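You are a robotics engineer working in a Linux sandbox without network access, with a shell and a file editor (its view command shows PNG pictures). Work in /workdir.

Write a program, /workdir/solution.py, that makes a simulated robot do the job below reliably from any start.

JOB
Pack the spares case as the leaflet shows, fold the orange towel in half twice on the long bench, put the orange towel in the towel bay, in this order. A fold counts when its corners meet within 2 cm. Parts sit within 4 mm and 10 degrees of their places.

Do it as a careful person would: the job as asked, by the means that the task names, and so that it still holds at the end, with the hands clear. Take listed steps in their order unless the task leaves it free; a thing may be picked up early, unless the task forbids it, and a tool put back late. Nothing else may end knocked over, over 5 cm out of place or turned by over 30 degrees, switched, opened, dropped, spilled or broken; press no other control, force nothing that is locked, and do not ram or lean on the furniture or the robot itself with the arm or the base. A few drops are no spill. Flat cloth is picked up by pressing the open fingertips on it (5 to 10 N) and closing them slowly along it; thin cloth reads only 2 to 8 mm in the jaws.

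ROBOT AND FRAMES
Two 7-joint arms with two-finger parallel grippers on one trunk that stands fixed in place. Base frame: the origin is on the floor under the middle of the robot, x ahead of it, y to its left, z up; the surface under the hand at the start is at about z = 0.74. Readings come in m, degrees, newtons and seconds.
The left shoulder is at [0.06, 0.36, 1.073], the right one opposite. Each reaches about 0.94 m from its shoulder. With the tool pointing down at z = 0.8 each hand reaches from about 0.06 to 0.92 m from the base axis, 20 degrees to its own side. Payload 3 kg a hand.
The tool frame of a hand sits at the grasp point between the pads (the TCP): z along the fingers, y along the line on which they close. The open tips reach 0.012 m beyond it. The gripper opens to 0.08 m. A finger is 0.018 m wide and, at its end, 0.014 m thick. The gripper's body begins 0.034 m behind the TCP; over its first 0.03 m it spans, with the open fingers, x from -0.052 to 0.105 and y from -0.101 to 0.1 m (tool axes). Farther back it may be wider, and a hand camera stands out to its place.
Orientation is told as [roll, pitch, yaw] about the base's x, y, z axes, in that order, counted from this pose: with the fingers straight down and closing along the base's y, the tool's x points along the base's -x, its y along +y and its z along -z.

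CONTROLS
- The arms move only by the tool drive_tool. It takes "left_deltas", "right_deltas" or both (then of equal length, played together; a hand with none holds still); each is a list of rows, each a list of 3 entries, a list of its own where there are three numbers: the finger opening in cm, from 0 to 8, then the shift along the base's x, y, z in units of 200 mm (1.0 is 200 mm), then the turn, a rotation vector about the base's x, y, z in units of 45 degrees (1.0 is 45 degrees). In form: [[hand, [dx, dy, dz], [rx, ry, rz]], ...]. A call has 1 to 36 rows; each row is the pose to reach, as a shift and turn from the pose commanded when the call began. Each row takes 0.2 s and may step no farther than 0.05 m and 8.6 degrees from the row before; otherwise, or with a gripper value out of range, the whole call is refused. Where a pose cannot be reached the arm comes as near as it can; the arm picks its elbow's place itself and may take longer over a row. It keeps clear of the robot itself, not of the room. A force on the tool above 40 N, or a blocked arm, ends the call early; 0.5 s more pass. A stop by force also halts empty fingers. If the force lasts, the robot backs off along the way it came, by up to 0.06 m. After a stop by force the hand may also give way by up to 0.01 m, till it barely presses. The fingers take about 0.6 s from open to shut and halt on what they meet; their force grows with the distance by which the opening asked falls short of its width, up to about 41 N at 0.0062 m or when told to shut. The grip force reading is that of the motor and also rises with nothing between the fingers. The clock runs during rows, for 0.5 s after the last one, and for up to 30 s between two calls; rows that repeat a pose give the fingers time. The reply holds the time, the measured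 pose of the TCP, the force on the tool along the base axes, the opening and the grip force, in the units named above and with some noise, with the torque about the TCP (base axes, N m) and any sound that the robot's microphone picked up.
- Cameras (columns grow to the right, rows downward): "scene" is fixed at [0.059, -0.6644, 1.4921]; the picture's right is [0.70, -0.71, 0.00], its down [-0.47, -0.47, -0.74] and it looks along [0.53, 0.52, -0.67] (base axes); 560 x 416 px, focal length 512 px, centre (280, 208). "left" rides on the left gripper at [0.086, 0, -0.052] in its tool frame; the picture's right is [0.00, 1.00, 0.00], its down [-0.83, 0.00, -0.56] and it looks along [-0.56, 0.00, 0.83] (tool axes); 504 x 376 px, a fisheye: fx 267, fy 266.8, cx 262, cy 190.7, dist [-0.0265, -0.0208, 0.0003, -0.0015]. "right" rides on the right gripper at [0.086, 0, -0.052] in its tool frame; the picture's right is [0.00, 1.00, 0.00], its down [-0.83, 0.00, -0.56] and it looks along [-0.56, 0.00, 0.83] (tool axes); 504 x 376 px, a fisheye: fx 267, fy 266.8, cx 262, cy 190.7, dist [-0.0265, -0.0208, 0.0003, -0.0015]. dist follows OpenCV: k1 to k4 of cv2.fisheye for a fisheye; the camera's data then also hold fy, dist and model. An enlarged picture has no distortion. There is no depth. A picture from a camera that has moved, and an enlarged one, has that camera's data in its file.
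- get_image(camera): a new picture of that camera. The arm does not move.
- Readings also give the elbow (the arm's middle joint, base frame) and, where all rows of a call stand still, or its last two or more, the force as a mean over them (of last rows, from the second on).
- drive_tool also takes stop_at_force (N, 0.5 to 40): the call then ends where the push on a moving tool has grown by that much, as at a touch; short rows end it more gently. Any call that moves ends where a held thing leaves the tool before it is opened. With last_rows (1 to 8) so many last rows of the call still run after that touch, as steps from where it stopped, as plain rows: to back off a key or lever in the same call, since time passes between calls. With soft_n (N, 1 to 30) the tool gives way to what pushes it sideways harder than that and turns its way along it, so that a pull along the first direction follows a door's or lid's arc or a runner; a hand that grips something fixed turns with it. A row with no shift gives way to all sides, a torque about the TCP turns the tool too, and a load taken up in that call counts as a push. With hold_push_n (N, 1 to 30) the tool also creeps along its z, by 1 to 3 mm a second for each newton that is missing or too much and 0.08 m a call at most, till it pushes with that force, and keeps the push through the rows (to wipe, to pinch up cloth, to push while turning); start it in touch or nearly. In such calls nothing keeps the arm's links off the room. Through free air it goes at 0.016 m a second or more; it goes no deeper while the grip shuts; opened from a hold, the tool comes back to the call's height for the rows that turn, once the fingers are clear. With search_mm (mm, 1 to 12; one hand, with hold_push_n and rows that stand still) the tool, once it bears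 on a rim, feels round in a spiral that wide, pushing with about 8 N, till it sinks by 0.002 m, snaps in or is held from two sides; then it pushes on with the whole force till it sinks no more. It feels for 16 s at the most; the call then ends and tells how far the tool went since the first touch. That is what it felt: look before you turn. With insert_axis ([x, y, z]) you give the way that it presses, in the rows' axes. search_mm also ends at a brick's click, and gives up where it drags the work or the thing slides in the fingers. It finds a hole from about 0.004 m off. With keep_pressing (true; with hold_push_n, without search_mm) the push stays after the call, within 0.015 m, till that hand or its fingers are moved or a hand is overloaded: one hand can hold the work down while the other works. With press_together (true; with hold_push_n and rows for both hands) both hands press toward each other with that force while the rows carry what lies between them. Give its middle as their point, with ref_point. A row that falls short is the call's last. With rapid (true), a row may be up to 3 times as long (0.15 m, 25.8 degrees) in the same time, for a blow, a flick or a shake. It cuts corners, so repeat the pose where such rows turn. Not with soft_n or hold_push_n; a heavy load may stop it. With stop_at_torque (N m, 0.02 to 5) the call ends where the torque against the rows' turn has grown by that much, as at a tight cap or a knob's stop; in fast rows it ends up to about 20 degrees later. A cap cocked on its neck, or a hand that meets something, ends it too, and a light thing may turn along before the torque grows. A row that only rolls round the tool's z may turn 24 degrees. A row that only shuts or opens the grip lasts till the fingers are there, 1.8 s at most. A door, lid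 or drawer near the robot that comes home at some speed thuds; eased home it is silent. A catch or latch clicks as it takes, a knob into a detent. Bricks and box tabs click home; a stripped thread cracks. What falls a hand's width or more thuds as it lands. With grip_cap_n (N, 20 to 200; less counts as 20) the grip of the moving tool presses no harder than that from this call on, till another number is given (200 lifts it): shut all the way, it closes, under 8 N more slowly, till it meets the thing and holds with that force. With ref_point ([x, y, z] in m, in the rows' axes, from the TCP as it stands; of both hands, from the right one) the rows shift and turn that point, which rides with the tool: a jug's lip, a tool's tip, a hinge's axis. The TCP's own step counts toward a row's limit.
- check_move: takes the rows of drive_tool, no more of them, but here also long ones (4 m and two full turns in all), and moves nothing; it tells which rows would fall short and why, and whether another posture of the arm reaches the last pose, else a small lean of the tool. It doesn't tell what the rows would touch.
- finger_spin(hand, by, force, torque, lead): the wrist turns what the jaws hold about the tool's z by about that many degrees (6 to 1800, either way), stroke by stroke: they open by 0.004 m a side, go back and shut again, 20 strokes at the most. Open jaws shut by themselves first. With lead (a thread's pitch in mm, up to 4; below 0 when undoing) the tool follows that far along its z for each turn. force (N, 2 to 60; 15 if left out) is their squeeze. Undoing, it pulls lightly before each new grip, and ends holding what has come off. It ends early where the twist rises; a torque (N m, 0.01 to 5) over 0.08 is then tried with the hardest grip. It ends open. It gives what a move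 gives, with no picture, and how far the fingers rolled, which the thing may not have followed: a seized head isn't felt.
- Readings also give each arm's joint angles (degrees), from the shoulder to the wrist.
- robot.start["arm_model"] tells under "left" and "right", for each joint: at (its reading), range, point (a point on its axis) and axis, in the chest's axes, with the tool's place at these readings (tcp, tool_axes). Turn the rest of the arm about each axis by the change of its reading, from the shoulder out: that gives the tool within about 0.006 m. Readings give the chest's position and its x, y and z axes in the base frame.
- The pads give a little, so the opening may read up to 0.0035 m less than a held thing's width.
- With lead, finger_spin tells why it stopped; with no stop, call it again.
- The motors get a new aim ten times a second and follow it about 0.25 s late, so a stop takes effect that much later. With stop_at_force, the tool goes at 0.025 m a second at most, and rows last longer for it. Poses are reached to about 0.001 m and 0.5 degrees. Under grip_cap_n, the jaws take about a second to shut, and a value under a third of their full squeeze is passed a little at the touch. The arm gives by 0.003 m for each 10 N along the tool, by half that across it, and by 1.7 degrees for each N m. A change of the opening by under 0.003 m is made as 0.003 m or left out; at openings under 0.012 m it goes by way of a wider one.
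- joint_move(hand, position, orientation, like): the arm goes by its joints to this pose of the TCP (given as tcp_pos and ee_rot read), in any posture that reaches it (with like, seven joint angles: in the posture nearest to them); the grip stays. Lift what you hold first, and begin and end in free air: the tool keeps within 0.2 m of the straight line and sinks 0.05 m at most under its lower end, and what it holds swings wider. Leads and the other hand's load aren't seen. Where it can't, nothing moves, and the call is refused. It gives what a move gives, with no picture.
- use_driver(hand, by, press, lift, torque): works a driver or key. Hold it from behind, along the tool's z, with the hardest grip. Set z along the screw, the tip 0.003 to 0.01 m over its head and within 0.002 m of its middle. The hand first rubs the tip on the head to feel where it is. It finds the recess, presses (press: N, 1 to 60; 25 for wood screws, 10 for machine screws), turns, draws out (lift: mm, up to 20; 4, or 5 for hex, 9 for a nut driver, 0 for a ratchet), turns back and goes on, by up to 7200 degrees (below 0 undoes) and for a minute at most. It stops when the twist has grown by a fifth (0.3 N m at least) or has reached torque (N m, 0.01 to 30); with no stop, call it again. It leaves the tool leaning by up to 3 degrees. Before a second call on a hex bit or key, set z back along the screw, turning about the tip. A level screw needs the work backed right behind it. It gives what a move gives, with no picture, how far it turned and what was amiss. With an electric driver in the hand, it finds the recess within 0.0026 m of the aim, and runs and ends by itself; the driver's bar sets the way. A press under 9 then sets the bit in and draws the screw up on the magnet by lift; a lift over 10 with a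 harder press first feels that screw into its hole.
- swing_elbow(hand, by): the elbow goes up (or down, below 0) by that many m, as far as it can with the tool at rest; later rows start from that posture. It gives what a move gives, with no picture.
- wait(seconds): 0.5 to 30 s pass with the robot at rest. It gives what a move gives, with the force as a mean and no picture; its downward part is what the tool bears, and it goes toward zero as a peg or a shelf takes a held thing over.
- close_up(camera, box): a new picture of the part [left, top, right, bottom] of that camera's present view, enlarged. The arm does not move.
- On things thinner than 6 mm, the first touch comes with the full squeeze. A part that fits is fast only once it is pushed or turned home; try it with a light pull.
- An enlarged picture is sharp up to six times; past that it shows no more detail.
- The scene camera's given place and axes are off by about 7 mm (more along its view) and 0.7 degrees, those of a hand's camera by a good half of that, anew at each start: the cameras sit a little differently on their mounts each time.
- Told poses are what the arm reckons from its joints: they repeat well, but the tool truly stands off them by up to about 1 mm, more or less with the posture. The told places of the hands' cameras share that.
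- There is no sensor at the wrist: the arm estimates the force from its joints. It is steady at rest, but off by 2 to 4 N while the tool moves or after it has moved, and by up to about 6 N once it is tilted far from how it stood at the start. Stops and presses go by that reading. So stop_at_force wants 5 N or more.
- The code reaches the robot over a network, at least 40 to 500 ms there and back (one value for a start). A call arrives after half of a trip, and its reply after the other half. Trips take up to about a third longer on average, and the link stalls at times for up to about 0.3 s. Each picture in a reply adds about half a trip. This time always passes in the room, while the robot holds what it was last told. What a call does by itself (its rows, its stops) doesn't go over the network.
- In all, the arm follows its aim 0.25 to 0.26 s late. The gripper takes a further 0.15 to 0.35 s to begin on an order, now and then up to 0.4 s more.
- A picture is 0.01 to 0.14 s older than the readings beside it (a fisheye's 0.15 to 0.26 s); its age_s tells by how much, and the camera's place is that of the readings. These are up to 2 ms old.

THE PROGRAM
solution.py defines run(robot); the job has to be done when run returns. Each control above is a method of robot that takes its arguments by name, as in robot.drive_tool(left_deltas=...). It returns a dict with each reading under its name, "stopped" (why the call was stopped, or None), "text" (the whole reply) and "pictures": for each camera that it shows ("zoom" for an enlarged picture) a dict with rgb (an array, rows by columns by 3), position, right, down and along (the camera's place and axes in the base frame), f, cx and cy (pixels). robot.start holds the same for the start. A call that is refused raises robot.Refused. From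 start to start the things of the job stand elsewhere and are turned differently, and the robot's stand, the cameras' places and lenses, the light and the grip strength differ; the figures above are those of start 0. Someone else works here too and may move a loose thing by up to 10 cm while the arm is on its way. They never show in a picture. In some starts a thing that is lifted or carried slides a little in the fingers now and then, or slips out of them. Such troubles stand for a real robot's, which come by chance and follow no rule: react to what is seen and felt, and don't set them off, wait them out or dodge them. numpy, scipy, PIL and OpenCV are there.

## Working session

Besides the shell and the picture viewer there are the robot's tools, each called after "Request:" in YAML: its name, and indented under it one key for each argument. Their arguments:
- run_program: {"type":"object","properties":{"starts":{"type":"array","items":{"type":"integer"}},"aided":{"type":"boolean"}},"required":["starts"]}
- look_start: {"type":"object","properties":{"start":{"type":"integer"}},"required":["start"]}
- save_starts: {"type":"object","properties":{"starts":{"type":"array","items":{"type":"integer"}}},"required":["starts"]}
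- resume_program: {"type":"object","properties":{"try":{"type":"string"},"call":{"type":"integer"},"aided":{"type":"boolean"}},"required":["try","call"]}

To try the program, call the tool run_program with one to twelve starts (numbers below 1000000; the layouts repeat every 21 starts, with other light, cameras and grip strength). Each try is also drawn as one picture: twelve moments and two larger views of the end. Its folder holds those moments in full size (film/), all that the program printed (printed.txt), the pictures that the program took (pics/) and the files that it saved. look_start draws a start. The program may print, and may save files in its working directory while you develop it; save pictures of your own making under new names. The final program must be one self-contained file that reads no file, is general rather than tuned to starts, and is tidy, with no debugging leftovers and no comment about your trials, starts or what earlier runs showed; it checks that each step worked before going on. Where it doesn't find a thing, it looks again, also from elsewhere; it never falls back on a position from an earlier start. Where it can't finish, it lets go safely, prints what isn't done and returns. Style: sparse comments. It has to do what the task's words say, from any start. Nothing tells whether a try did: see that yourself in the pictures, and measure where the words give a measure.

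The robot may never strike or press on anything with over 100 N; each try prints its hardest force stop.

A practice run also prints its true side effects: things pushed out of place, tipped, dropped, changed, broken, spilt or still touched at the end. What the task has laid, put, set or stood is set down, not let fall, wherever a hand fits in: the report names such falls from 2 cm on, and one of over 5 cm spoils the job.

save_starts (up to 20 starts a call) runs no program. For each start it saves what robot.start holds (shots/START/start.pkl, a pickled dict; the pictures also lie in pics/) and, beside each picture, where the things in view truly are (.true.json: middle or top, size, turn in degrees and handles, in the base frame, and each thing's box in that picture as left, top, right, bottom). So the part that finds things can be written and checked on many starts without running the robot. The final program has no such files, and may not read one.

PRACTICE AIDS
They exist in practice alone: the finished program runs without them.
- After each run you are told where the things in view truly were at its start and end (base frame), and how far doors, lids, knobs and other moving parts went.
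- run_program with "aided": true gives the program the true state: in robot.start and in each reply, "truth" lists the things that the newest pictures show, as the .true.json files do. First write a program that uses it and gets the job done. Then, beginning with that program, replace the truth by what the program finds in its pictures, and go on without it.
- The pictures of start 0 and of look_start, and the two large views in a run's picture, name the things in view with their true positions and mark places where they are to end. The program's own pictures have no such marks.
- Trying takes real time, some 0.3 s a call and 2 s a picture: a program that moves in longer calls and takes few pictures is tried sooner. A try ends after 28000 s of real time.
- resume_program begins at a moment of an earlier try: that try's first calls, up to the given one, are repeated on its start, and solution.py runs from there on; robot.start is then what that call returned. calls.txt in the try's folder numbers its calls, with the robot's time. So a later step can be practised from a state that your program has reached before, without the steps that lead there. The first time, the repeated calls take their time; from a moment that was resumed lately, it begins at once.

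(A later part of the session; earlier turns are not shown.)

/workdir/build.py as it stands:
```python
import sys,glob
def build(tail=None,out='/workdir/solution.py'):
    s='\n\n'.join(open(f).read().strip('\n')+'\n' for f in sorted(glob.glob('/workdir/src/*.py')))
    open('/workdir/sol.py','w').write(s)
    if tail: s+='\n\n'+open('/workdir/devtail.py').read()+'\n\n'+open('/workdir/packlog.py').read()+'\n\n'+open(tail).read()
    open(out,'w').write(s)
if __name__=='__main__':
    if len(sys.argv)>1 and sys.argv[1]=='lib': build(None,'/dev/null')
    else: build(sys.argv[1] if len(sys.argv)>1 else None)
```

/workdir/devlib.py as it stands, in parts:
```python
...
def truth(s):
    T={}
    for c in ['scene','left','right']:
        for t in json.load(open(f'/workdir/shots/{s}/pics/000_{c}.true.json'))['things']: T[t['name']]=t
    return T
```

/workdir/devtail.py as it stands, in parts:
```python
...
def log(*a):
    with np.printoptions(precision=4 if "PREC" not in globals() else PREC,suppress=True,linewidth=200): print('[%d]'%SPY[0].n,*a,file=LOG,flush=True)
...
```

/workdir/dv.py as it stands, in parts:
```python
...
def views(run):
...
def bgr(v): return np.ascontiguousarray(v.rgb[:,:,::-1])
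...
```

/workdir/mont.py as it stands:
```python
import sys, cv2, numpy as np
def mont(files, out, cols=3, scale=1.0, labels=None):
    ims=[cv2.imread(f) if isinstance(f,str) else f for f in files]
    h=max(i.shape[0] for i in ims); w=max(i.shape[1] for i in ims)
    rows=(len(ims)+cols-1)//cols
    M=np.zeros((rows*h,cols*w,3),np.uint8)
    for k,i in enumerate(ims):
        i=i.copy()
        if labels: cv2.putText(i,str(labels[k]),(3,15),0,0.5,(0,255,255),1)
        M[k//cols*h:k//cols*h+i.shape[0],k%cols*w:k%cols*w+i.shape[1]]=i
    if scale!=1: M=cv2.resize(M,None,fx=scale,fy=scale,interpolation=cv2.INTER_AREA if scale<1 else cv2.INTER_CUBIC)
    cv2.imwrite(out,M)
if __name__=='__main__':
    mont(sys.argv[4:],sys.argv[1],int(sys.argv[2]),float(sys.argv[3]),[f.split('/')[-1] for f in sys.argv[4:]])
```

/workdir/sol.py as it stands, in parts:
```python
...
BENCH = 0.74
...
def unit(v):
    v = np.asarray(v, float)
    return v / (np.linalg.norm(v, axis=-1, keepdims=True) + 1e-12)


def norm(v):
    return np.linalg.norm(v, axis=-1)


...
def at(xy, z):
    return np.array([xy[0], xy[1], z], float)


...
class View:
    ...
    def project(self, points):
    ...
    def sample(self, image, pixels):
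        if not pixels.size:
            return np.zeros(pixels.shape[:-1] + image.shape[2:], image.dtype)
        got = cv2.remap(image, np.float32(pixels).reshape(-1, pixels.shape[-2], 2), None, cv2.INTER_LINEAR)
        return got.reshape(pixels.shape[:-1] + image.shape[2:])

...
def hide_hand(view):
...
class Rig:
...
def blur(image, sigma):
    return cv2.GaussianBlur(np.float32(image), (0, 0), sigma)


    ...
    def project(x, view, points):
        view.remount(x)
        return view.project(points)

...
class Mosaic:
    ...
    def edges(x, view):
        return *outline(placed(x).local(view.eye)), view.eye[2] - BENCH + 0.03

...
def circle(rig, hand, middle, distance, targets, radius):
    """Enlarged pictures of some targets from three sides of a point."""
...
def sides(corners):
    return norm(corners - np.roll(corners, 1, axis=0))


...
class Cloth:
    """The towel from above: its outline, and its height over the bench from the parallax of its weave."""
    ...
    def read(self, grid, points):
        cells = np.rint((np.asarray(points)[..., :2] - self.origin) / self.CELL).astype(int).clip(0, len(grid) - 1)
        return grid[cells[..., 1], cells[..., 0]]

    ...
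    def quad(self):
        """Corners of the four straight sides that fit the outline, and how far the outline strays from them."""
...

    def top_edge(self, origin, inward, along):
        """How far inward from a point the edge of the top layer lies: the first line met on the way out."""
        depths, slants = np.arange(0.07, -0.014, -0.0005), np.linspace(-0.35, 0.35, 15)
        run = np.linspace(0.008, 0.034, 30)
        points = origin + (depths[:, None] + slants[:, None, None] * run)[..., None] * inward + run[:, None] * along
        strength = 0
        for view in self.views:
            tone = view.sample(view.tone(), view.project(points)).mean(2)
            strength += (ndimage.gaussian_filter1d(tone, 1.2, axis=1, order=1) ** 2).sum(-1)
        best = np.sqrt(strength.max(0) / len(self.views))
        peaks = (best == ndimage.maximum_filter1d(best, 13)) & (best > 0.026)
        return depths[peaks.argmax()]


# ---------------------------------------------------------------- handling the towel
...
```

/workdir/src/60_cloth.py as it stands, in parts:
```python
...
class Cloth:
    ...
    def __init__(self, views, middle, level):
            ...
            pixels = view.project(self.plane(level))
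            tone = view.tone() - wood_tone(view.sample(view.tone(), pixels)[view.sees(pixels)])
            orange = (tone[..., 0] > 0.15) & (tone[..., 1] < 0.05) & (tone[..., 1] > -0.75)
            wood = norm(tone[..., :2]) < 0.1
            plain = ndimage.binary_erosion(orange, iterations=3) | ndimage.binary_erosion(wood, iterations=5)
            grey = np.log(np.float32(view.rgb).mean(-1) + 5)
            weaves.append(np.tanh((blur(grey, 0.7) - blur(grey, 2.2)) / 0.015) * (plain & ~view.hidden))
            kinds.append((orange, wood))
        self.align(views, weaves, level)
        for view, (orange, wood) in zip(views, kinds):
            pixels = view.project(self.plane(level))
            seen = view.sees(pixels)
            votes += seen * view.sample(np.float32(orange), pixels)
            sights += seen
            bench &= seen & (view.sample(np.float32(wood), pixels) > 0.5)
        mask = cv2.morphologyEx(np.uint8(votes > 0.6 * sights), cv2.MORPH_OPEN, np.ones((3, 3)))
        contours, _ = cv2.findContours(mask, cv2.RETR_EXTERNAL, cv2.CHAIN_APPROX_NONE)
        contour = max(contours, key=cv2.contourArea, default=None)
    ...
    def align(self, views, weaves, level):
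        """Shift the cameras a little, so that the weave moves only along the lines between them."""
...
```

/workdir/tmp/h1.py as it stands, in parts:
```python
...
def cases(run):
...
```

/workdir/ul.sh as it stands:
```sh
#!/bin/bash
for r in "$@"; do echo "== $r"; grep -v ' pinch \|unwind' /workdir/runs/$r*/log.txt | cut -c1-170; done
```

Request:
resume_program:
  try: "072_start9"
  call: 153
  aided: true

```text
start 9: the program ran to its end; ended at 495 s after 70 calls; force stops 0; side effects: none; picture: runs/074_start9/film.png
truly, at the start (base frame, m): yellow spares case middle [0.558, -0.391, 0.755], turned 151.0 degrees; green grease pot middle [0.566, 0.243, 0.764], turned -78.0 degrees; orange seal pot middle [0.381, 0.262, 0.768], turned 109.0 degrees; blue line spool middle [0.468, 0.208, 0.758], turned 162.0 degrees; teal defog bottle middle [0.602, 0.368, 0.782], turned -58.0 degrees; marker beacon middle [0.501, 0.358, 0.779], turned -4.0 degrees; black valve stopper middle [0.367, 0.369, 0.763], turned -6.0 degrees; brass valve insert middle [0.429, 0.359, 0.76], turned 31.0 degrees; pink mouthpiece middle [0.636, 0.189, 0.751], turned -3.0 degrees; purple torch battery middle [0.614, 0.323, 0.78], turned -50.0 degrees; inflator nipple middle [0.319, 0.325, 0.748], turned 18.0 degrees; orange towel middle [0.592, 0.026, 0.762], its own corners [[0.563, -0.016, 0.743], [0.512, 0.073, 0.743], [0.547, 0.085, 0.785], [0.673, -0.084, 0.743]], 29% lying open; long bench top [0.699, -0.54, 0.74], turned -90.0 degrees; towel bay top [0.519, -0.463, 0.745], turned 151.0 degrees; spares board middle [0.498, 0.3, 0.748], turned -90.0 degrees
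truly, at the end (base frame, m): yellow spares case middle [0.558, -0.391, 0.755], turned 151.0 degrees; green grease pot middle [0.566, 0.243, 0.764], turned -78.0 degrees; orange seal pot middle [0.381, 0.262, 0.768], turned 109.0 degrees; blue line spool middle [0.468, 0.208, 0.758], turned 162.0 degrees; teal defog bottle middle [0.602, 0.368, 0.782], turned -58.0 degrees; marker beacon middle [0.501, 0.358, 0.779], turned -4.0 degrees; black valve stopper middle [0.367, 0.369, 0.763], turned -6.0 degrees; brass valve insert middle [0.429, 0.359, 0.76], turned 31.0 degrees; pink mouthpiece middle [0.636, 0.189, 0.751], turned -3.0 degrees; purple torch battery middle [0.614, 0.323, 0.78], turned -50.0 degrees; inflator nipple middle [0.319, 0.325, 0.748], turned 18.0 degrees; orange towel middle [0.526, 0.029, 0.763], its own corners [[0.468, 0.05, 0.743], [0.47, 0.041, 0.749], [0.476, 0.052, 0.783], [0.47, 0.063, 0.746]], 19% lying open; long bench top [0.699, -0.54, 0.74], turned -90.0 degrees; towel bay top [0.519, -0.463, 0.745], turned 151.0 degrees; spares board middle [0.498, 0.3, 0.748], turned -90.0 degrees; spares leaflet middle [0.938, -0.09, 0.873], turned -83.0 degrees
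```

```bash
cd /workdir; ./ul.sh 074; python3 mont.py tmp/o.png 4 0.75 runs/074_start9/s*.jpg
```

```text
== 074
[6] start (0 0 0) (11 4 4) (14 3 12) (0 -3 21) MAX 15 tips-centre [66. 62.  0.] 0.0799
[6] {'axis': 'v', 'pic': 1}
[10]   lift True [('r', [0.53, 0.082], 0.0167)]
[12]  hang (56 18 -58) (67 25 -50) (72 36 -39) (53 34 -19) MAX 24 tips-centre [ 61.  28. -22.] 0.0167
[16]  down z=37 (55 37 -34) (64 44 -31) (69 45 -25) (53 33 -16) MAX 20 tips-centre [ 60.  40. -13.] 0.0165
[19] END (0 0 0) (10 6 4) (16 5 11) (0 -8 18) MAX 20 tips-centre [64. 57. -6.] 0.0797
[19] {'axis': 'u', 'pic': 1, 'drag': (-0.02, 0)}
[23]   lift True [('r', [0.537, 0.021], 0.0173)]
[25]  hang (14 57 -60) (21 60 -59) (34 59 -51) (31 46 -25) MAX 20 tips-centre [ 27.  57. -28.] 0.0173
[29]  down z=37 (38 55 -34) (47 58 -29) (52 57 -23) (34 44 -17) MAX 21 tips-centre [ 44.  55. -11.] 0.0173
[32] END (0 0 0) (9 4 5) (13 4 13) (0 -6 18) MAX 16 tips-centre [60. 60. -6.] 0.0799
[32] {'axis': 'v', 'drag': (-0.01, -0.015)}
[36]   lift True [('r', [0.543, 0.022], 0.0203)]
[38]  hang (56 25 -53) (65 27 -45) (70 33 -32) (52 31 -13) MAX 18 tips-centre [ 59.  29. -21.] 0.0203
[41]  down z=36 (55 38 -33) (65 38 -29) (69 37 -24) (54 28 -13) MAX 17 tips-centre [ 58.  34. -12.] 0.0203
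[44] END (0 0 0) (10 -1 4) (15 0 10) (1 -13 17) MAX 19 tips-centre [59. 52. -9.] 0.0799
[44] {'axis': 'u', 'du': 0.012, 'dv': 0.02, 'pic': 1}
[48]   lift True [('r', [0.507, 0.037], 0.0165)]
[50]  hang (13 33 -33) (22 34 -28) (28 34 -24) (14 23 -4) MAX 17 tips-centre [22. 51. -0.] 0.0165
[54]  down z=42 (16 37 -22) (25 34 -24) (30 33 -21) (14 23 -4) MAX 18 tips-centre [23. 53. -4.] 0.0165
[57] END (0 0 0) (10 -2 -2) (16 0 5) (-2 -5 27) MAX 18 tips-centre [40. 55. -5.] 0.0797
[57] {'axis': 'd', 'du': 0.015, 'dv': 0.015, 'pic': 1}
[61]   lift True [('r', [0.526, 0.049], 0.017)]
[63]  hang (-6 29 -26) (-1 29 -24) (4 26 -21) (2 29 33) MAX 10 tips-centre [ 9. 33. 14.] 0.017
[67]  down z=37 (-6 29 -25) (-1 28 -24) (4 26 -21) (2 28 32) MAX 10 tips-centre [10. 35.  3.] 0.017
[70] END (0 0 0) (9 2 -6) (22 0 -3) (11 -6 34) MAX 22 tips-centre [22. 55. -8.] 0.0799
```

View /workdir/tmp/o.png

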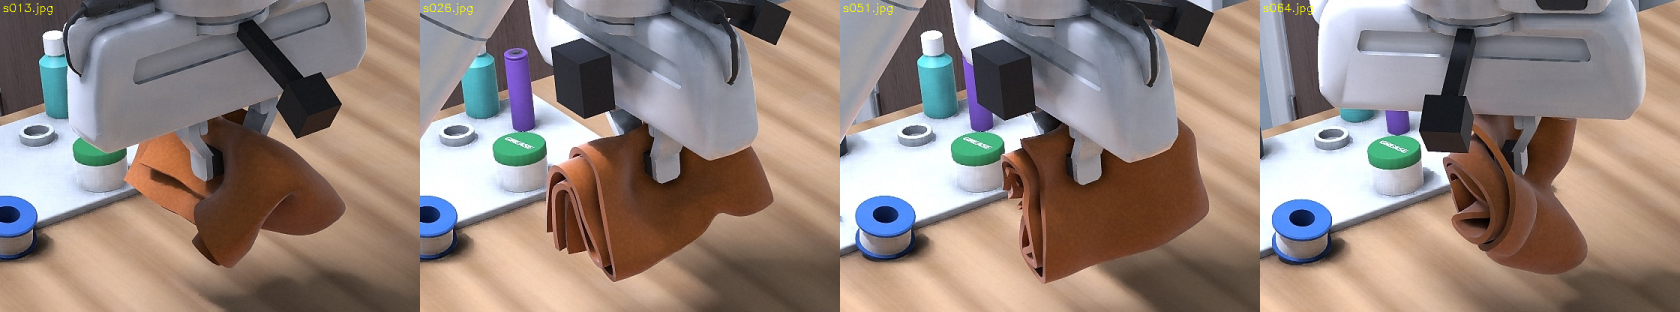

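```bash
cd /workdir && python3 build.py lib && cat > tmp/e1.py <<'EOF'
import sys; sys.path.insert(0,'/workdir')
from dv import *
from sol import *
ims=[];labs=[]
def cl(run,n):
    vs=[v for v in views(run) if v.by=='look' and n-6<v.n<=n][-3:]
    for v in vs: hide_hand(v)
    return Cloth(vs,vs[0].aim,.0042*{.24:1,.27:1,.2:2}.get(vs[0].radius,4)),vs
if __name__=='__main__':
  for a in sys.argv[1:]:
    run,n=a.split(':'); c,vs=cl(run,int(n)); C=np.array(vs[-1].truth['orange towel']['own_corners']); top=C[C[:,2].argmax()]
    g=np.linspace(.05,-.05,250); X,Y=np.meshgrid(top[0]+g,top[1]+g,indexing='ij'); W=np.dstack([X,Y,0*X+top[2]+.003])
    for v in vs:
        im=np.ascontiguousarray(v.sample(bgr(v),v.project(W))); cv2.circle(im,(125,125),2,(0,255,0),-1); ims.append(im); labs.append(a)
    H=cv2.applyColorMap(np.uint8((c.read(c.height,W)/.04).clip(0,1)*255),cv2.COLORMAP_JET); ims.append(H); labs.append('')
    g=np.linspace(.11,-.11,250); X,Y=np.meshgrid(c.centre[0]+g,c.centre[1]+g,indexing='ij'); W=np.dstack([X,Y])
    ims.append(cv2.applyColorMap(np.uint8((c.read(c.height,W)/.04).clip(0,1)*255),cv2.COLORMAP_JET)*c.read(c.mask,W)[...,None]); labs.append('%.0f %.0f %.0f'%tuple(np.percentile(c.height[ndimage.binary_erosion(c.mask,iterations=12)]*1000,[50,80,95])))
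  mont(ims,'/workdir/tmp/o.png',5,1.1,labs)
EOF
python3 tmp/e1.py 072_start9:28 072_start9:44 072_start9:58
```

```text
(no output)
```

View /workdir/tmp/o.png

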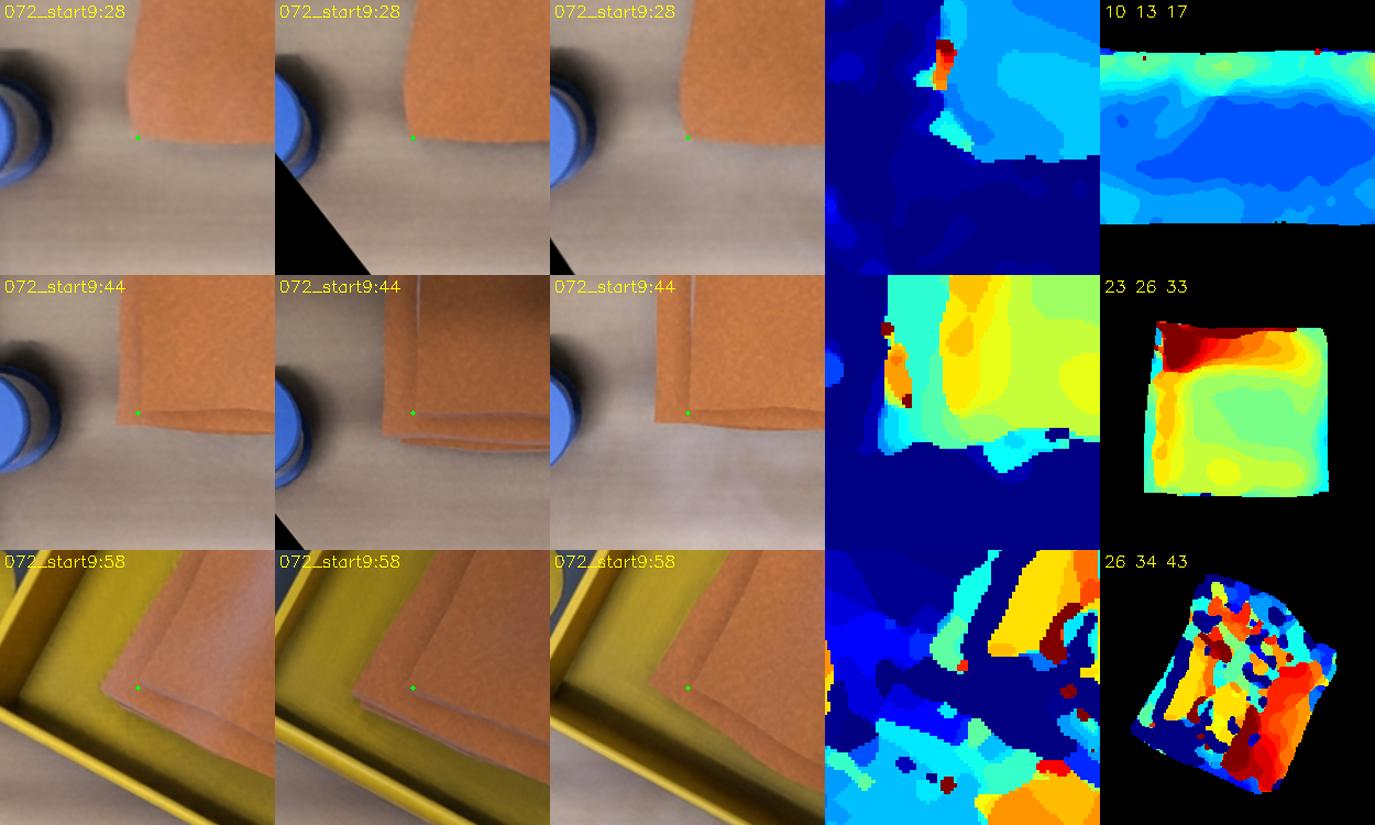

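```bash
cd /workdir && cat > tmp/e2.py <<'EOF'
import sys; sys.path.insert(0,'/workdir')
from dv import *
from sol import *
import os
out=[]
for d in sorted(glob.glob('/workdir/runs/0[3-9]*')):
    if not os.path.exists(d+'/views.pkl') or os.path.getsize(d+'/views.pkl')==0: continue
    try: V=[v for v in views(d) if v.by=='look' and v.radius in (.2,.15)]
    except Exception as e: print(d,e); continue
    for i in range(0,len(V)-2,3):
        vs=V[i:i+3]
        if 'orange towel' not in vs[-1].truth or vs[2].n-vs[0].n>8: continue
        C=np.array(vs[-1].truth['orange towel']['own_corners']); D=np.sort(norm(C[:,None,:2]-C[:,:2])[np.triu_indices(4,1)])
        kind='bundle' if D[-1]<.06 and vs[0].radius==.15 else 'strip' if D[1]<.04 and D[2]>.22 and vs[0].radius==.2 else None
        if kind:
            for v in vs: v.maps={}
            out.append((d.split('/')[-1],vs[-1].n,kind,vs,C)); print(out[-1][:3],(D*1000).round())
pickle.dump(out,open('/workdir/tmp/edges.pkl','wb'))
EOF
python3 tmp/e2.py
```

```text
('031_start7', 13, 'strip') [  7.  10. 268. 273. 276. 281.]
('032_start7', 13, 'strip') [  7.  10. 268. 273. 276. 281.]
('033_start7', 13, 'strip') [  7.  10. 268. 273. 276. 281.]
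('034_start7', 13, 'strip') [  7.  10. 268. 273. 276. 281.]
('035_start7', 13, 'strip') [  7.  10. 268. 273. 276. 281.]
('036_start7', 13, 'strip') [  7.  10. 268. 273. 276. 281.]
('039_start3', 149, 'strip') [ 17.  28. 264. 276. 277. 290.]
('039_start7', 98, 'strip') [  9.  22. 275. 275. 277. 278.]
('039_start9', 93, 'strip') [ 15.  28. 268. 275. 279. 287.]
('039_start9', 247, 'strip') [ 19.  25. 258. 274. 276. 292.]
('042_start9', 39, 'strip') [  1.   2. 276. 276. 276. 276.]
('046_start9', 22, 'bundle') [ 2.  7.  8. 21. 24. 26.]
('046_start9', 37, 'bundle') [ 6. 10. 14. 28. 37. 42.]
('046_start9', 52, 'bundle') [ 1. 19. 21. 23. 41. 42.]
('058_start1', 325, 'strip') [  3.   5. 271. 274. 275. 277.]
('058_start1', 335, 'strip') [  3.   5. 271. 274. 275. 277.]
('058_start1', 350, 'bundle') [ 3.  4.  4. 14. 14. 17.]
('058_start1', 365, 'bundle') [ 5.  7.  9. 14. 14. 19.]
('058_start1', 385, 'bundle') [ 6.  8.  9. 14. 17. 19.]
('058_start8', 519, 'strip') [ 10.  29. 267. 277. 278. 288.]
('058_start8', 534, 'bundle') [ 6. 25. 29. 31. 35. 43.]
('058_start8', 550, 'bundle') [10. 18. 23. 27. 28. 30.]
('059_start10', 97, 'strip') [  5.   9. 271. 276. 276. 281.]
('059_start10', 113, 'bundle') [ 3.  5.  5. 20. 21. 25.]
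('059_start10', 129, 'bundle') [ 4. 17. 20. 22. 36. 40.]
('059_start10', 144, 'bundle') [ 2. 20. 24. 25. 41. 42.]
('059_start10', 159, 'bundle') [ 5. 20. 26. 30. 42. 47.]
('059_start10', 179, 'bundle') [ 4. 18. 25. 25. 39. 40.]
('072_start9', 28, 'strip') [ 12.  19. 258. 269. 274. 285.]
('072_start9', 44, 'bundle') [ 3.  3. 12. 13. 14. 15.]
('072_start9', 58, 'bundle') [ 6. 15. 19. 30. 43. 48.]
```

```bash
cd /workdir && cat > tmp/e3.py <<'EOF'
import sys; sys.path.insert(0,'/workdir')
from dv import *
from sol import *
import os
if not os.path.exists('/workdir/tmp/edges2.pkl'):
    D=[d for d in pickle.load(open('/workdir/tmp/edges.pkl','rb')) if d[0][:3] not in ('032','033','034','035','036')]; out=[]
    for run,n,kind,vs,C in D:
        for v in vs: hide_hand(v)
        e0=[v.eye.copy() for v in vs]; c=Cloth(vs,vs[0].aim,.0042*(2 if kind=='strip' else 4)); Q,stray=c.quad(); cases=[]
        print(run,n,kind,'shift',[np.round((v.eye-e)[:2]*1000,1).tolist() for v,e in zip(vs,e0)],sides(Q).round(3),'stray %.3f'%stray)
        if kind=='bundle':
            top=C[C[:,2].argmax()]; k=norm(Q-C.mean(0)).argmin(); a,b=unit(Q[[k-1,k-3]]-Q[k]); o=at(Q[k],top[2]+.003)
            for inw,al in ((a,b),(b,a)): cases.append((o+max((top-o)@al,0)*al,inw,al,(top-o)@inw,C))
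        else:
            for k in np.argsort([norm(C-q).min() for q in Q])[:2]:
                near=C[np.argsort(norm(C-Q[k]))[:2]]; top=near[near[:,2].argmax()]; inw,al=sorted((Q[[k-1,k-3]]-Q[k]),key=norm); inw,al=unit(inw),unit(al); o=at(Q[k],BENCH+.012)
                cases.append((o+.012*al,inw,al,(top-o)@inw,near))
        for v in vs: v.maps={}
        out+=[(run,n,kind,vs,*cs) for cs in cases]
    pickle.dump(out,open('/workdir/tmp/edges2.pkl','wb'))
E=pickle.load(open('/workdir/tmp/edges2.pkl','rb')); ims=[]; labs=[]
for run,n,kind,vs,o,inw,al,t,C in E:
    d,r=np.meshgrid(np.arange(.05,-.012,-.0005),np.arange(0,.04,.0005)); P=o+d[...,None]*inw+r[...,None]*al
    im=np.vstack([v.sample(bgr(v),v.project(P)) for v in vs]); m=im[:,:40].mean((0,1)); im=np.uint8(((im-m)*2.5+[90,130,190]).clip(0,255)); x=int((.05-t)/.0005); cv2.line(im,(x,0),(x,8),(0,255,0),1); cv2.line(im,(x,232),(x,240),(0,255,0),1)
    ims.append(np.pad(im,((0,4),(0,4),(0,0)))); labs.append('%s %d'%(run[1:3]+kind[0],n))
mont(ims,'/workdir/tmp/o.png',13,1,labs)
EOF
python3 tmp/e3.py
```

```text
031_start7 13 strip shift [[0.5, 0.2], [-0.3, 0.0], [-0.2, -0.2]] [0.272 0.133 0.275 0.137] stray 0.008
039_start3 149 strip shift [[-0.2, -0.7], [0.6, 1.1], [-0.4, -0.3]] [0.284 0.144 0.279 0.131] stray 0.015
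039_start7 98 strip shift [[0.2, -0.6], [0.5, -0.0], [-0.7, 0.7]] [0.139 0.281 0.136 0.278] stray 0.008
039_start9 93 strip shift [[-1.0, -1.4], [1.5, 1.3], [-0.5, 0.1]] [0.283 0.136 0.281 0.141] stray 0.013
039_start9 247 strip shift [[-0.3, -0.1], [0.2, 0.3], [0.1, -0.1]] [0.288 0.138 0.283 0.137] stray 0.017
042_start9 39 strip shift [[-0.2, -0.1], [-0.0, 1.6], [0.2, -1.5]] [0.275 0.136 0.284 0.138] stray 0.005
046_start9 22 bundle shift [[-0.2, 0.0], [-0.0, 0.2], [0.2, -0.3]] [0.149 0.135 0.131 0.135] stray 0.005
046_start9 37 bundle shift [[-0.3, -0.0], [0.1, 0.3], [0.3, -0.3]] [0.168 0.142 0.114 0.136] stray 0.021
046_start9 52 bundle shift [[-0.4, -0.1], [0.2, 0.2], [0.2, -0.1]] [0.163 0.131 0.122 0.137] stray 0.016
058_start1 325 strip shift [[-0.1, -1.2], [1.0, -0.2], [-0.9, 1.4]] [0.282 0.134 0.282 0.141] stray 0.007
058_start1 335 strip shift [[-0.5, -1.1], [1.2, 0.1], [-0.7, 1.0]] [0.279 0.134 0.279 0.139] stray 0.007
058_start1 350 bundle shift [[0.5, -0.4], [0.2, -0.1], [-0.7, 0.6]] [0.139 0.136 0.152 0.14 ] stray 0.005
058_start1 365 bundle shift [[-0.3, -0.3], [0.4, -0.5], [-0.1, 0.8]] [0.135 0.136 0.148 0.14 ] stray 0.006
058_start1 385 bundle shift [[1.8, -0.9], [0.7, 2.5], [-2.5, -1.6]] [0.134 0.15  0.14  0.148] stray 0.010
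058_start8 519 strip shift [[-0.0, -0.5], [0.5, 0.4], [-0.5, 0.1]] [0.283 0.139 0.287 0.143] stray 0.013
058_start8 534 bundle shift [[0.6, -0.9], [0.6, 0.6], [-1.2, 0.3]] [0.136 0.139 0.16  0.136] stray 0.013
058_start8 550 bundle shift [[0.2, -0.0], [-0.1, -0.1], [-0.1, 0.1]] [0.123 0.123 0.135 0.145] stray 0.018
059_start10 97 strip shift [[-0.3, -0.7], [0.8, 0.2], [-0.5, 0.5]] [0.282 0.136 0.277 0.143] stray 0.007
059_start10 113 bundle shift [[-0.8, -1.1], [1.5, 0.6], [-0.7, 0.5]] [0.147 0.136 0.137 0.139] stray 0.006
059_start10 129 bundle shift [[0.3, -1.1], [0.8, 0.2], [-1.1, 0.9]] [0.165 0.141 0.137 0.137] stray 0.014
059_start10 144 bundle shift [[0.7, -0.6], [0.2, 0.6], [-1.0, -0.0]] [0.162 0.141 0.135 0.136] stray 0.013
059_start10 159 bundle shift [[-0.1, 0.6], [-0.6, -0.4], [0.7, -0.3]] [0.164 0.145 0.136 0.135] stray 0.014
059_start10 179 bundle shift [[-0.0, -1.0], [1.4, 0.5], [-1.3, 0.5]] [0.141 0.143 0.143 0.134] stray 0.009
072_start9 28 strip shift [[0.5, -0.2], [0.0, 0.6], [-0.5, -0.4]] [0.285 0.14  0.274 0.134] stray 0.010
072_start9 44 bundle shift [[0.2, -0.2], [0.1, 0.2], [-0.3, 0.0]] [0.15  0.136 0.137 0.134] stray 0.006
072_start9 58 bundle shift [[1.8, -0.4], [-0.1, 2.0], [-1.7, -1.6]] [0.125 0.128 0.12  0.158] stray 0.011
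```

View /workdir/tmp/o.png

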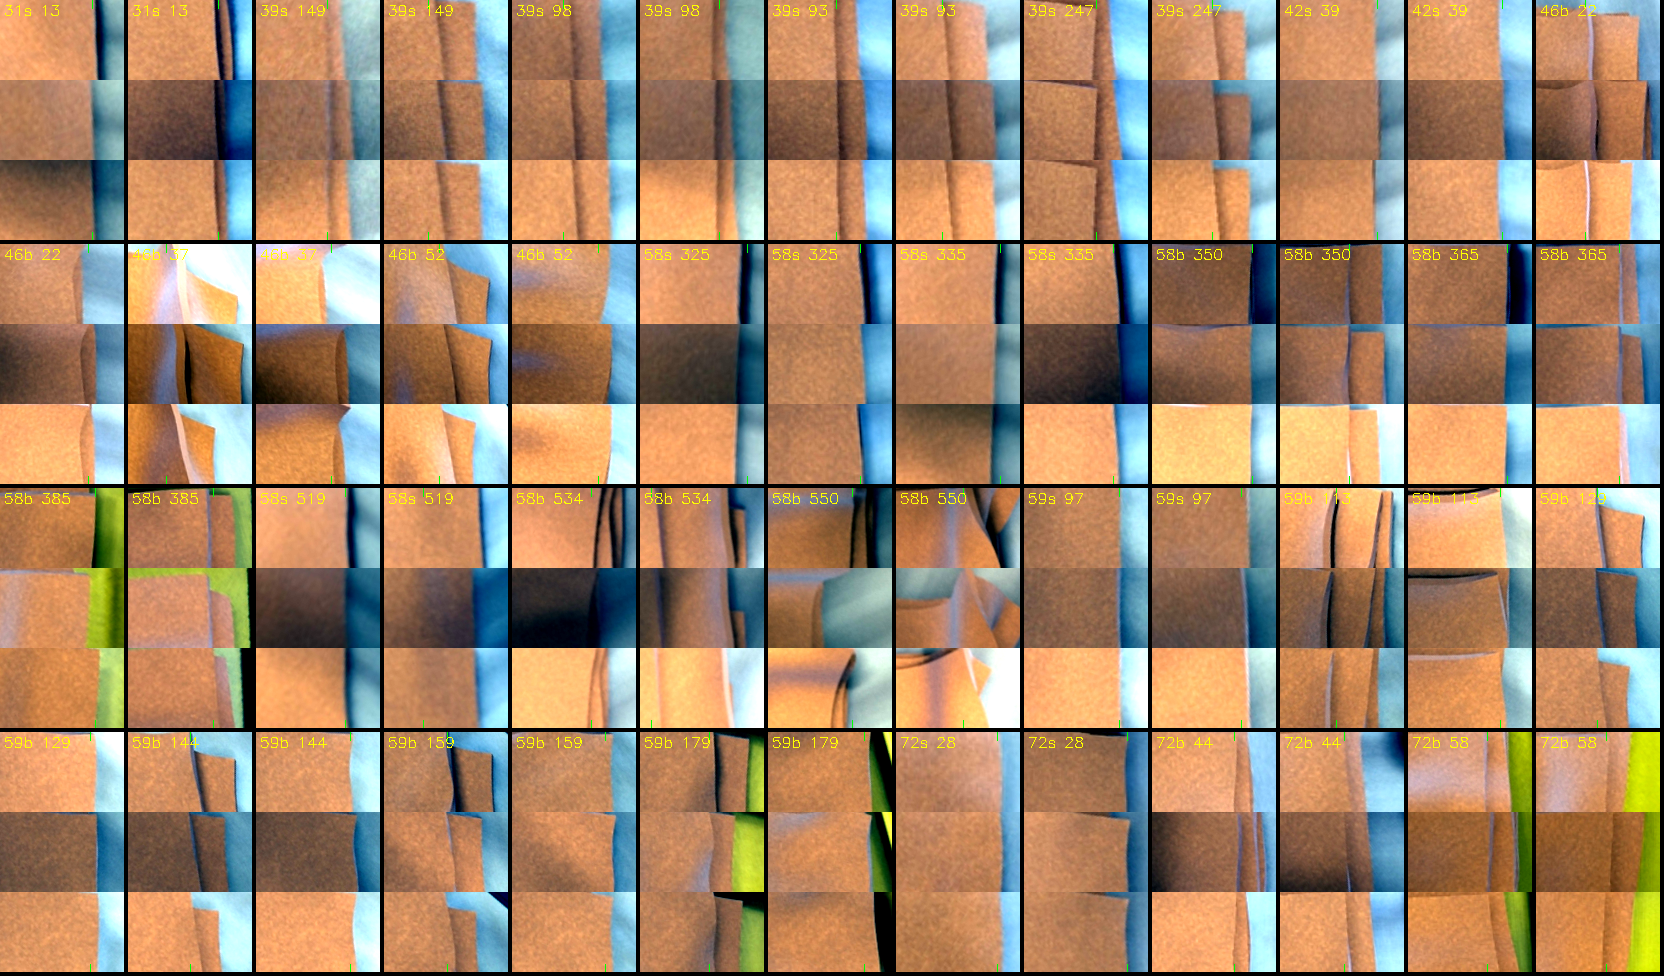

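```bash
cd /workdir && cat > tmp/e4.py <<'EOF'
import sys; sys.path.insert(0,'/workdir')
from dv import *
from sol import *
E=pickle.load(open('/workdir/tmp/edges2.pkl','rb'))
def prof(vs,origin,inward,along,s1,s2,r0,r1):
    depths,slants=np.arange(.06,-.016,-.0005),np.linspace(-.35,.35,15); run=np.linspace(r0,r1,40)
    points=origin+(depths[:,None]+slants[:,None,None]*run)[...,None]*inward+run[:,None]*along; S=0
    for v in vs:
        tone=v.sample(v.tone(),v.project(points)).mean(2)
        g=ndimage.gaussian_filter1d(tone,s1,axis=1,order=1)-ndimage.gaussian_filter1d(tone,s2,axis=1,order=1)
        S=S+ndimage.maximum_filter1d((g**2).sum(-1),3,axis=1)
    return depths,np.sqrt(S.max(0)/3)
for par in ((1.2,3,.006,.034),(1.5,3,.006,.04),(1.2,4,.006,.04)):
    T=[];F=[]
    for run,n,kind,vs,o,inw,al,t,C in E:
        d,b=prof(vs,o,inw,al,*par); T.append(b[np.abs(d-t)<.004].max()); F.append(b[(d>t+.006)&(d<.05)].max() if t<.04 else 0)
    T,F=np.array(T)*1000,np.array(F)*1000; print(par); print(' true',np.sort(T)[:12].round(1),[(E[i][0][:3],E[i][1]) for i in np.argsort(T)[:4]]); print(' false',np.sort(F)[::-1][:12].round(1),[(E[i][0][:3],E[i][1]) for i in np.argsort(-F)[:7]],'median',np.median(F).round(1))
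EOF
python3 tmp/e4.py
```

```text
(1.2, 3, 0.006, 0.034)
 true [ 2.3 13.1 13.7 15.4 17.7 18.5 18.5 18.6 19.  19.5 19.9 20.2] [('058', 519), ('072', 58), ('039', 149), ('046', 52)]
 false [36.  22.6 22.1 21.3 18.7 17.7 16.7 16.1 15.8 15.2 15.1 14.5] [('059', 113), ('058', 385), ('058', 325), ('031', 13), ('059', 129), ('046', 22), ('058', 335)] median 7.8
(1.5, 3, 0.006, 0.04)
 true [ 1.7  9.9 10.3 12.7 13.8 13.9 15.6 15.6 16.  16.  16.3 16.4] [('058', 519), ('072', 58), ('039', 149), ('046', 52)]
 false [29.  18.7 16.3 14.5 14.5 14.5 13.7 12.3 12.3 12.3 11.2 10.7] [('059', 113), ('058', 325), ('058', 335), ('058', 350), ('031', 13), ('058', 385), ('046', 22)] median 6.9
(1.2, 4, 0.006, 0.04)
 true [ 2.6 16.2 17.  19.6 22.9 23.5 25.7 25.7 26.2 27.  27.4 27.9] [('058', 519), ('072', 58), ('039', 149), ('046', 52)]
 false [46.5 33.4 28.9 25.3 23.4 23.  23.  20.8 20.7 19.8 18.7 17.9] [('059', 113), ('058', 325), ('058', 335), ('031', 13), ('046', 22), ('058', 350), ('058', 385)] median 11.6
```

```bash
cd /workdir && cat > tmp/e5.py <<'EOF'
exec(open('/workdir/tmp/e4.py').read().split('for par in')[0])
for par in ((1.2,3,.006,.034),(1.5,3,.006,.04),(1.5,4,.006,.034),(2,4,.006,.034)):
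    P=[prof(vs,o,inw,al,*par) for run,n,kind,vs,o,inw,al,t,C in E]; tt=np.array([e[7] for e in E])
    ratio=np.array([b[np.abs(d-t)<.004].max()/np.median(b[d>max(t,0)+.006]) for (d,b),t in zip(P,tt) if t<.04])
    print(par,'true/noise',np.sort(ratio)[:6].round(1))
    for k in (2,2.4,2.8,3.2):
        err=[]
        for (d,b),t in zip(P,tt):
            pk=(b==ndimage.maximum_filter1d(b,13))&(b>k*np.percentile(b,35)); err.append((d[pk.argmax()]-t)*1000)
        err=np.array(err); bad=np.abs(err)>4.5
        print('   k',k,'bias %.1f sd %.1f'%(err[~bad].mean(),err[~bad].std()),[(E[i][0][1:3],E[i][1],int(err[i])) for i in np.nonzero(bad)[0]])
EOF
python3 tmp/e5.py
```

```text
(1.2, 3, 0.006, 0.034) true/noise [1.6 5.7 6.  7.6 8.  8.1]
   k 2 bias -0.3 sd 1.8 [('39', 93, 44), ('46', 22, 5), ('46', 37, -9), ('46', 37, 6), ('46', 52, -6), ('58', 519, -26), ('58', 550, 15), ('59', 113, 55), ('72', 44, -6)]
   k 2.4 bias -0.3 sd 1.8 [('39', 93, 44), ('46', 22, 5), ('46', 37, -9), ('46', 37, 6), ('46', 52, -6), ('58', 519, -26), ('58', 550, 15), ('59', 113, 55), ('72', 44, -6)]
   k 2.8 bias -0.2 sd 1.8 [('46', 22, 5), ('46', 37, -9), ('46', 37, 6), ('46', 52, -6), ('58', 519, -26), ('58', 550, 15), ('72', 44, -6)]
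   k 3.2 bias -0.2 sd 1.8 [('46', 22, 5), ('46', 37, -9), ('46', 37, 6), ('46', 52, -6), ('58', 519, -26), ('58', 550, 15), ('72', 44, -6)]
(1.5, 3, 0.006, 0.04) true/noise [1.7 5.4 6.3 8.  8.4 9.1]
   k 2 bias -0.3 sd 2.0 [('39', 93, 43), ('46', 22, 5), ('46', 37, 5), ('46', 52, -6), ('58', 519, -26), ('58', 550, 14), ('59', 113, 55), ('59', 179, -8), ('72', 44, -6), ('72', 58, 10)]
   k 2.4 bias -0.2 sd 1.9 [('46', 22, 5), ('46', 37, 5), ('46', 52, -6), ('58', 519, -26), ('58', 550, 14), ('59', 113, 55), ('59', 179, -8), ('72', 44, -6)]
   k 2.8 bias -0.2 sd 2.0 [('46', 22, 5), ('46', 37, 5), ('46', 52, -6), ('58', 519, -26), ('58', 550, 14), ('59', 179, -8), ('72', 44, -6)]
   k 3.2 bias -0.2 sd 2.0 [('46', 22, 5), ('46', 37, 5), ('46', 52, -6), ('58', 519, -26), ('58', 550, 14), ('59', 179, -8), ('72', 44, -6)]
(1.5, 4, 0.006, 0.034) true/noise [ 1.5  6.   6.1  8.2  8.7 10.2]
   k 2 bias -0.2 sd 1.7 [('39', 93, 43), ('46', 22, 5), ('46', 37, -9), ('46', 37, 5), ('46', 52, -6), ('58', 519, -26), ('58', 550, 15), ('58', 550, 7), ('59', 113, 55), ('59', 179, -8), ('72', 44, -6)]
   k 2.4 bias -0.2 sd 1.7 [('39', 93, 43), ('46', 22, 5), ('46', 37, -9), ('46', 37, 5), ('46', 52, -6), ('58', 519, -26), ('58', 550, 15), ('58', 550, 7), ('59', 113, 55), ('59', 179, -8), ('72', 44, -6)]
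   k 2.8 bias -0.1 sd 1.7 [('46', 22, 5), ('46', 37, -9), ('46', 37, 5), ('46', 52, -6), ('58', 519, -26), ('58', 550, 15), ('58', 550, 7), ('59', 113, 55), ('59', 179, -8), ('72', 44, -6)]
   k 3.2 bias -0.0 sd 1.8 [('46', 22, 5), ('46', 37, -9), ('46', 37, 5), ('46', 52, -6), ('58', 519, -26), ('58', 550, 15), ('59', 179, -8), ('72', 44, -6)]
(2, 4, 0.006, 0.034) true/noise [ 1.4  6.   6.2  8.2  8.6 10.5]
   k 2 bias -0.1 sd 1.6 [('39', 93, 43), ('46', 22, 5), ('46', 37, -9), ('46', 37, 5), ('46', 52, -6), ('58', 519, -26), ('58', 534, -7), ('58', 550, 14), ('58', 550, 7), ('59', 113, 55), ('59', 179, -8), ('72', 44, -6)]
   k 2.4 bias -0.1 sd 1.6 [('46', 22, 5), ('46', 37, -9), ('46', 37, 5), ('46', 52, -6), ('58', 519, -26), ('58', 534, -7), ('58', 550, 14), ('58', 550, 7), ('59', 113, 55), ('59', 179, -8), ('72', 44, -6)]
   k 2.8 bias -0.0 sd 1.6 [('46', 22, 5), ('46', 37, -9), ('46', 37, 5), ('46', 52, -6), ('58', 519, -26), ('58', 534, -7), ('58', 550, 14), ('59', 113, 55), ('59', 179, -8), ('72', 44, -6)]
   k 3.2 bias -0.0 sd 1.6 [('46', 22, 5), ('46', 37, -9), ('46', 37, 5), ('46', 52, -6), ('58', 519, -26), ('58', 534, -7), ('58', 550, 14), ('59', 113, 55), ('59', 179, -8), ('72', 44, -6)]
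```

```bash
cd /workdir && python3 - <<'EOF'
c=open('src/60_cloth.py').read()
a=c.index('    def top_edge')
c=c[:a]+'''    def top_edge(self, origin, inward, along):
        """How far inward from a point the edge of the top layer lies: the first sharp line met on the way out."""
        depths, slants = np.arange(0.06, -0.016, -0.0005), np.linspace(-0.35, 0.35, 15)
        run = np.linspace(0.006, 0.034, 40)
        points = origin + (depths[:, None] + slants[:, None, None] * run)[..., None] * inward + run[:, None] * along
        power = 0
        for view in self.views:
            tone = view.sample(view.tone(), view.project(points)).mean(2)
            fine, broad = (ndimage.gaussian_filter1d(tone, width, axis=1, order=1) for width in (1.2, 3))
            power += ndimage.maximum_filter1d(((fine - broad) ** 2).sum(-1), 3, axis=1)
        strength = np.sqrt(power.max(0))
        peaks = (strength == ndimage.maximum_filter1d(strength, 11)) & (strength > 4 * np.percentile(strength, 35))
        return depths[peaks.argmax()]
'''
open('src/60_cloth.py','w').write(c)
EOF
python3 build.py lib; cat > tmp/e6.py <<'EOF'
import sys; sys.path.insert(0,'/workdir')
from dv import *
from sol import *
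E=pickle.load(open('/workdir/tmp/edges2.pkl','rb')); err=[]
for run,n,kind,vs,o,inw,al,t,C in E:
    c=Cloth.__new__(Cloth); c.views=vs; err.append((c.top_edge(o,inw,al)-t)*1000)
err=np.array(err); bad=np.abs(err)>4.5; print(err[~bad].mean(),err[~bad].std(),[(E[i][0][1:3],E[i][1],int(err[i])) for i in np.nonzero(bad)[0]])
ims=[];labs=[]
for run,n,kind,vs,C in pickle.load(open('/workdir/tmp/edges.pkl','rb')):
    if (run[:3],n) in (('072',58),('058',385),('059',179)):
        for v in vs: hide_hand(v)
        c=Cloth(vs,vs[0].aim,.0168)
        g=np.linspace(.13,-.13,260); X,Y=np.meshgrid(c.centre[0]+g,c.centre[1]+g,indexing='ij'); W=np.dstack([X,Y,0*X+.768]); L=[]
        for v in vs:
            grey=np.log(np.float32(v.rgb).mean(-1)+5); w=blur(grey,.7)-blur(grey,2.2); L.append(v.sample(w,v.project(W))); ims.append(cv2.cvtColor(np.uint8((128+L[-1]*5000).clip(0,255)),cv2.COLOR_GRAY2BGR)); labs.append('%.2f %.2f'%(v.eye[2]-.74,norm(v.eye-c.centre)/v.focal[0]*1000))
        for i,j in ((0,1),(0,2),(1,2)):
            r=cv2.matchTemplate(L[i][75:-75,75:-75],L[j][90:-90,90:-90],cv2.TM_CCOEFF_NORMED); k=np.unravel_index(r.argmax(),r.shape); d=-(np.array(k)-15)*1.; b=unit((vs[j].eye-vs[i].eye)[:2]); print(run,i,j,'peak %.2f along %.1f across %.1f'%(r.max(),d@b,d@[-b[1],b[0]]))
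        ims.append(cv2.applyColorMap(np.uint8((c.read(c.height,W)/.05).clip(0,1)*255),cv2.COLORMAP_JET)*c.read(c.mask,W)[...,None]); labs.append(run)
mont(ims,'/workdir/tmp/o.png',4,1.1,labs)
EOF
python3 tmp/e6.py
```

```text
-0.3006919973047945 1.8739513829550567 [('46', 22, 5), ('46', 37, 6), ('46', 52, -6), ('58', 519, -26), ('58', 550, 15), ('72', 44, -6)]
058_start1 0 1 peak 0.22 along 6.2 across -1.1
058_start1 0 2 peak 0.22 along 11.2 across -0.4
058_start1 1 2 peak 0.27 along 5.6 across 5.7
059_start10 0 1 peak 0.16 along 4.1 across 0.7
059_start10 0 2 peak 0.24 along 6.9 across -1.3
059_start10 1 2 peak 0.19 along 5.9 across 2.5
072_start9 0 1 peak 0.11 along -2.4 across 1.6
072_start9 0 2 peak 0.22 along 3.2 across -0.3
072_start9 1 2 peak 0.18 along -2.4 across 3.4
```

View /workdir/tmp/o.png

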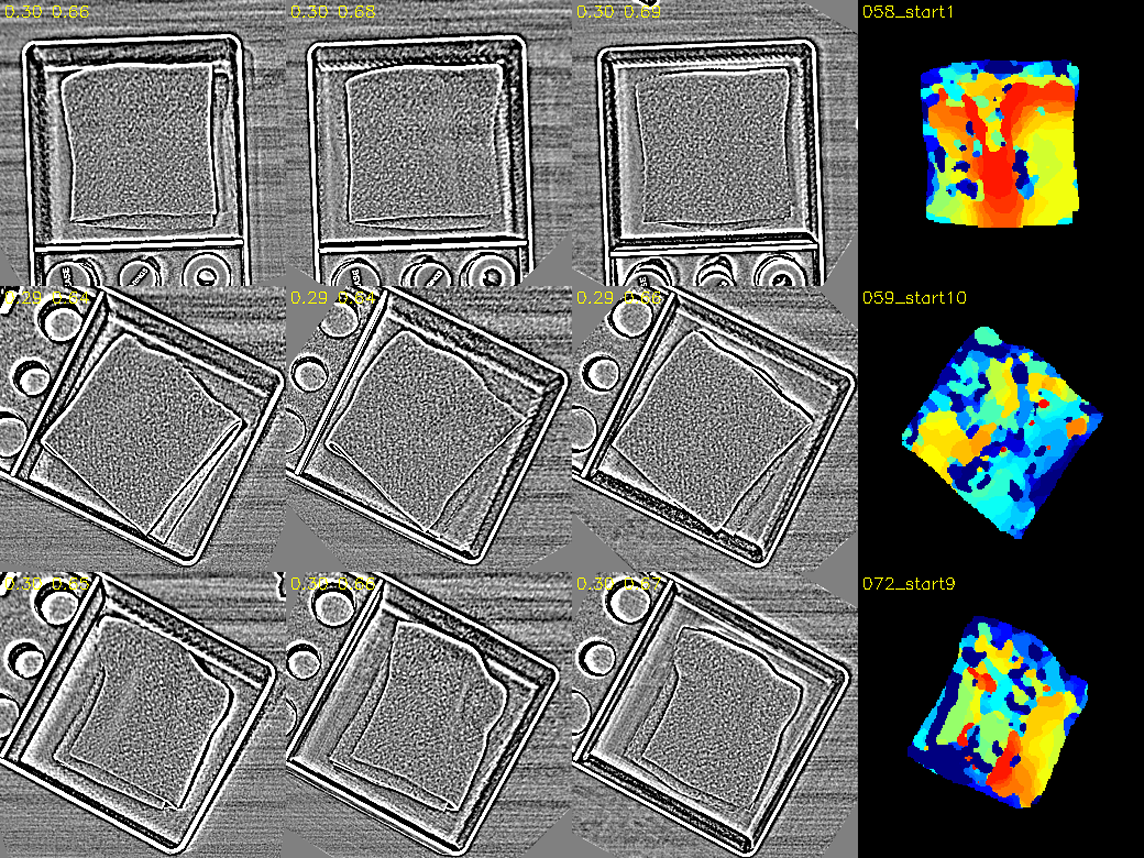

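```bash
cd /workdir && python3 - <<'EOF'
c=open('src/60_cloth.py').read()
c=c.replace("        self.align(views, weaves, level)\n","        self.align(views, [weave * orange for weave, (orange, _) in zip(weaves, kinds)], level)\n")
open('src/60_cloth.py','w').write(c)
EOF
python3 build.py lib; python3 tmp/e6.py; cp tmp/o.png tmp/o1.png; python3 tmp/c2.py 059_start15 205 2>&1 | tail -3; cat tmp/c2.py
```

```text
-0.3006919973047945 1.8739513829550567 [('46', 22, 5), ('46', 37, 6), ('46', 52, -6), ('58', 519, -26), ('58', 550, 15), ('72', 44, -6)]
058_start1 0 1 peak 0.19 along 8.1 across 0.2
058_start1 0 2 peak 0.23 along 7.6 across -0.7
058_start1 1 2 peak 0.27 along 7.8 across 0.5
059_start10 0 1 peak 0.18 along 6.7 across -0.3
059_start10 0 2 peak 0.22 along 5.1 across 0.1
059_start10 1 2 peak 0.20 along 5.8 across 0.2
072_start9 0 1 peak 0.13 along -0.8 across -1.2
072_start9 0 2 peak 0.19 along -0.9 across 0.4
072_start9 1 2 peak 0.15 along 0.0 across 0.0
205 [ 1.7  3.2  6.2 15.2]
import sys; sys.path.insert(0,'/workdir')
from dv import *
run=sys.argv[1]; ns=list(map(int,sys.argv[2].split(',')))
V=[v for v in views(run) if v.by=='look']; ims=[]; labs=[]
for n in ns:
    vs=[v for v in V if n-6<v.n<=n][-3:]
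    for v in vs: sol.hide_hand(v)
    c=sol.Cloth(vs,vs[0].aim,.0042*{.24:1,.27:1,.2:2}.get(vs[0].radius,4)); ims.append(clothpic(c,vs[2],380,.22)); labs.append(n)
    print(n,np.round(np.percentile(c.height[c.mask],[10,50,80,95])*1000,1))
mont(ims,'/workdir/tmp/o.png',2,1,labs)
```

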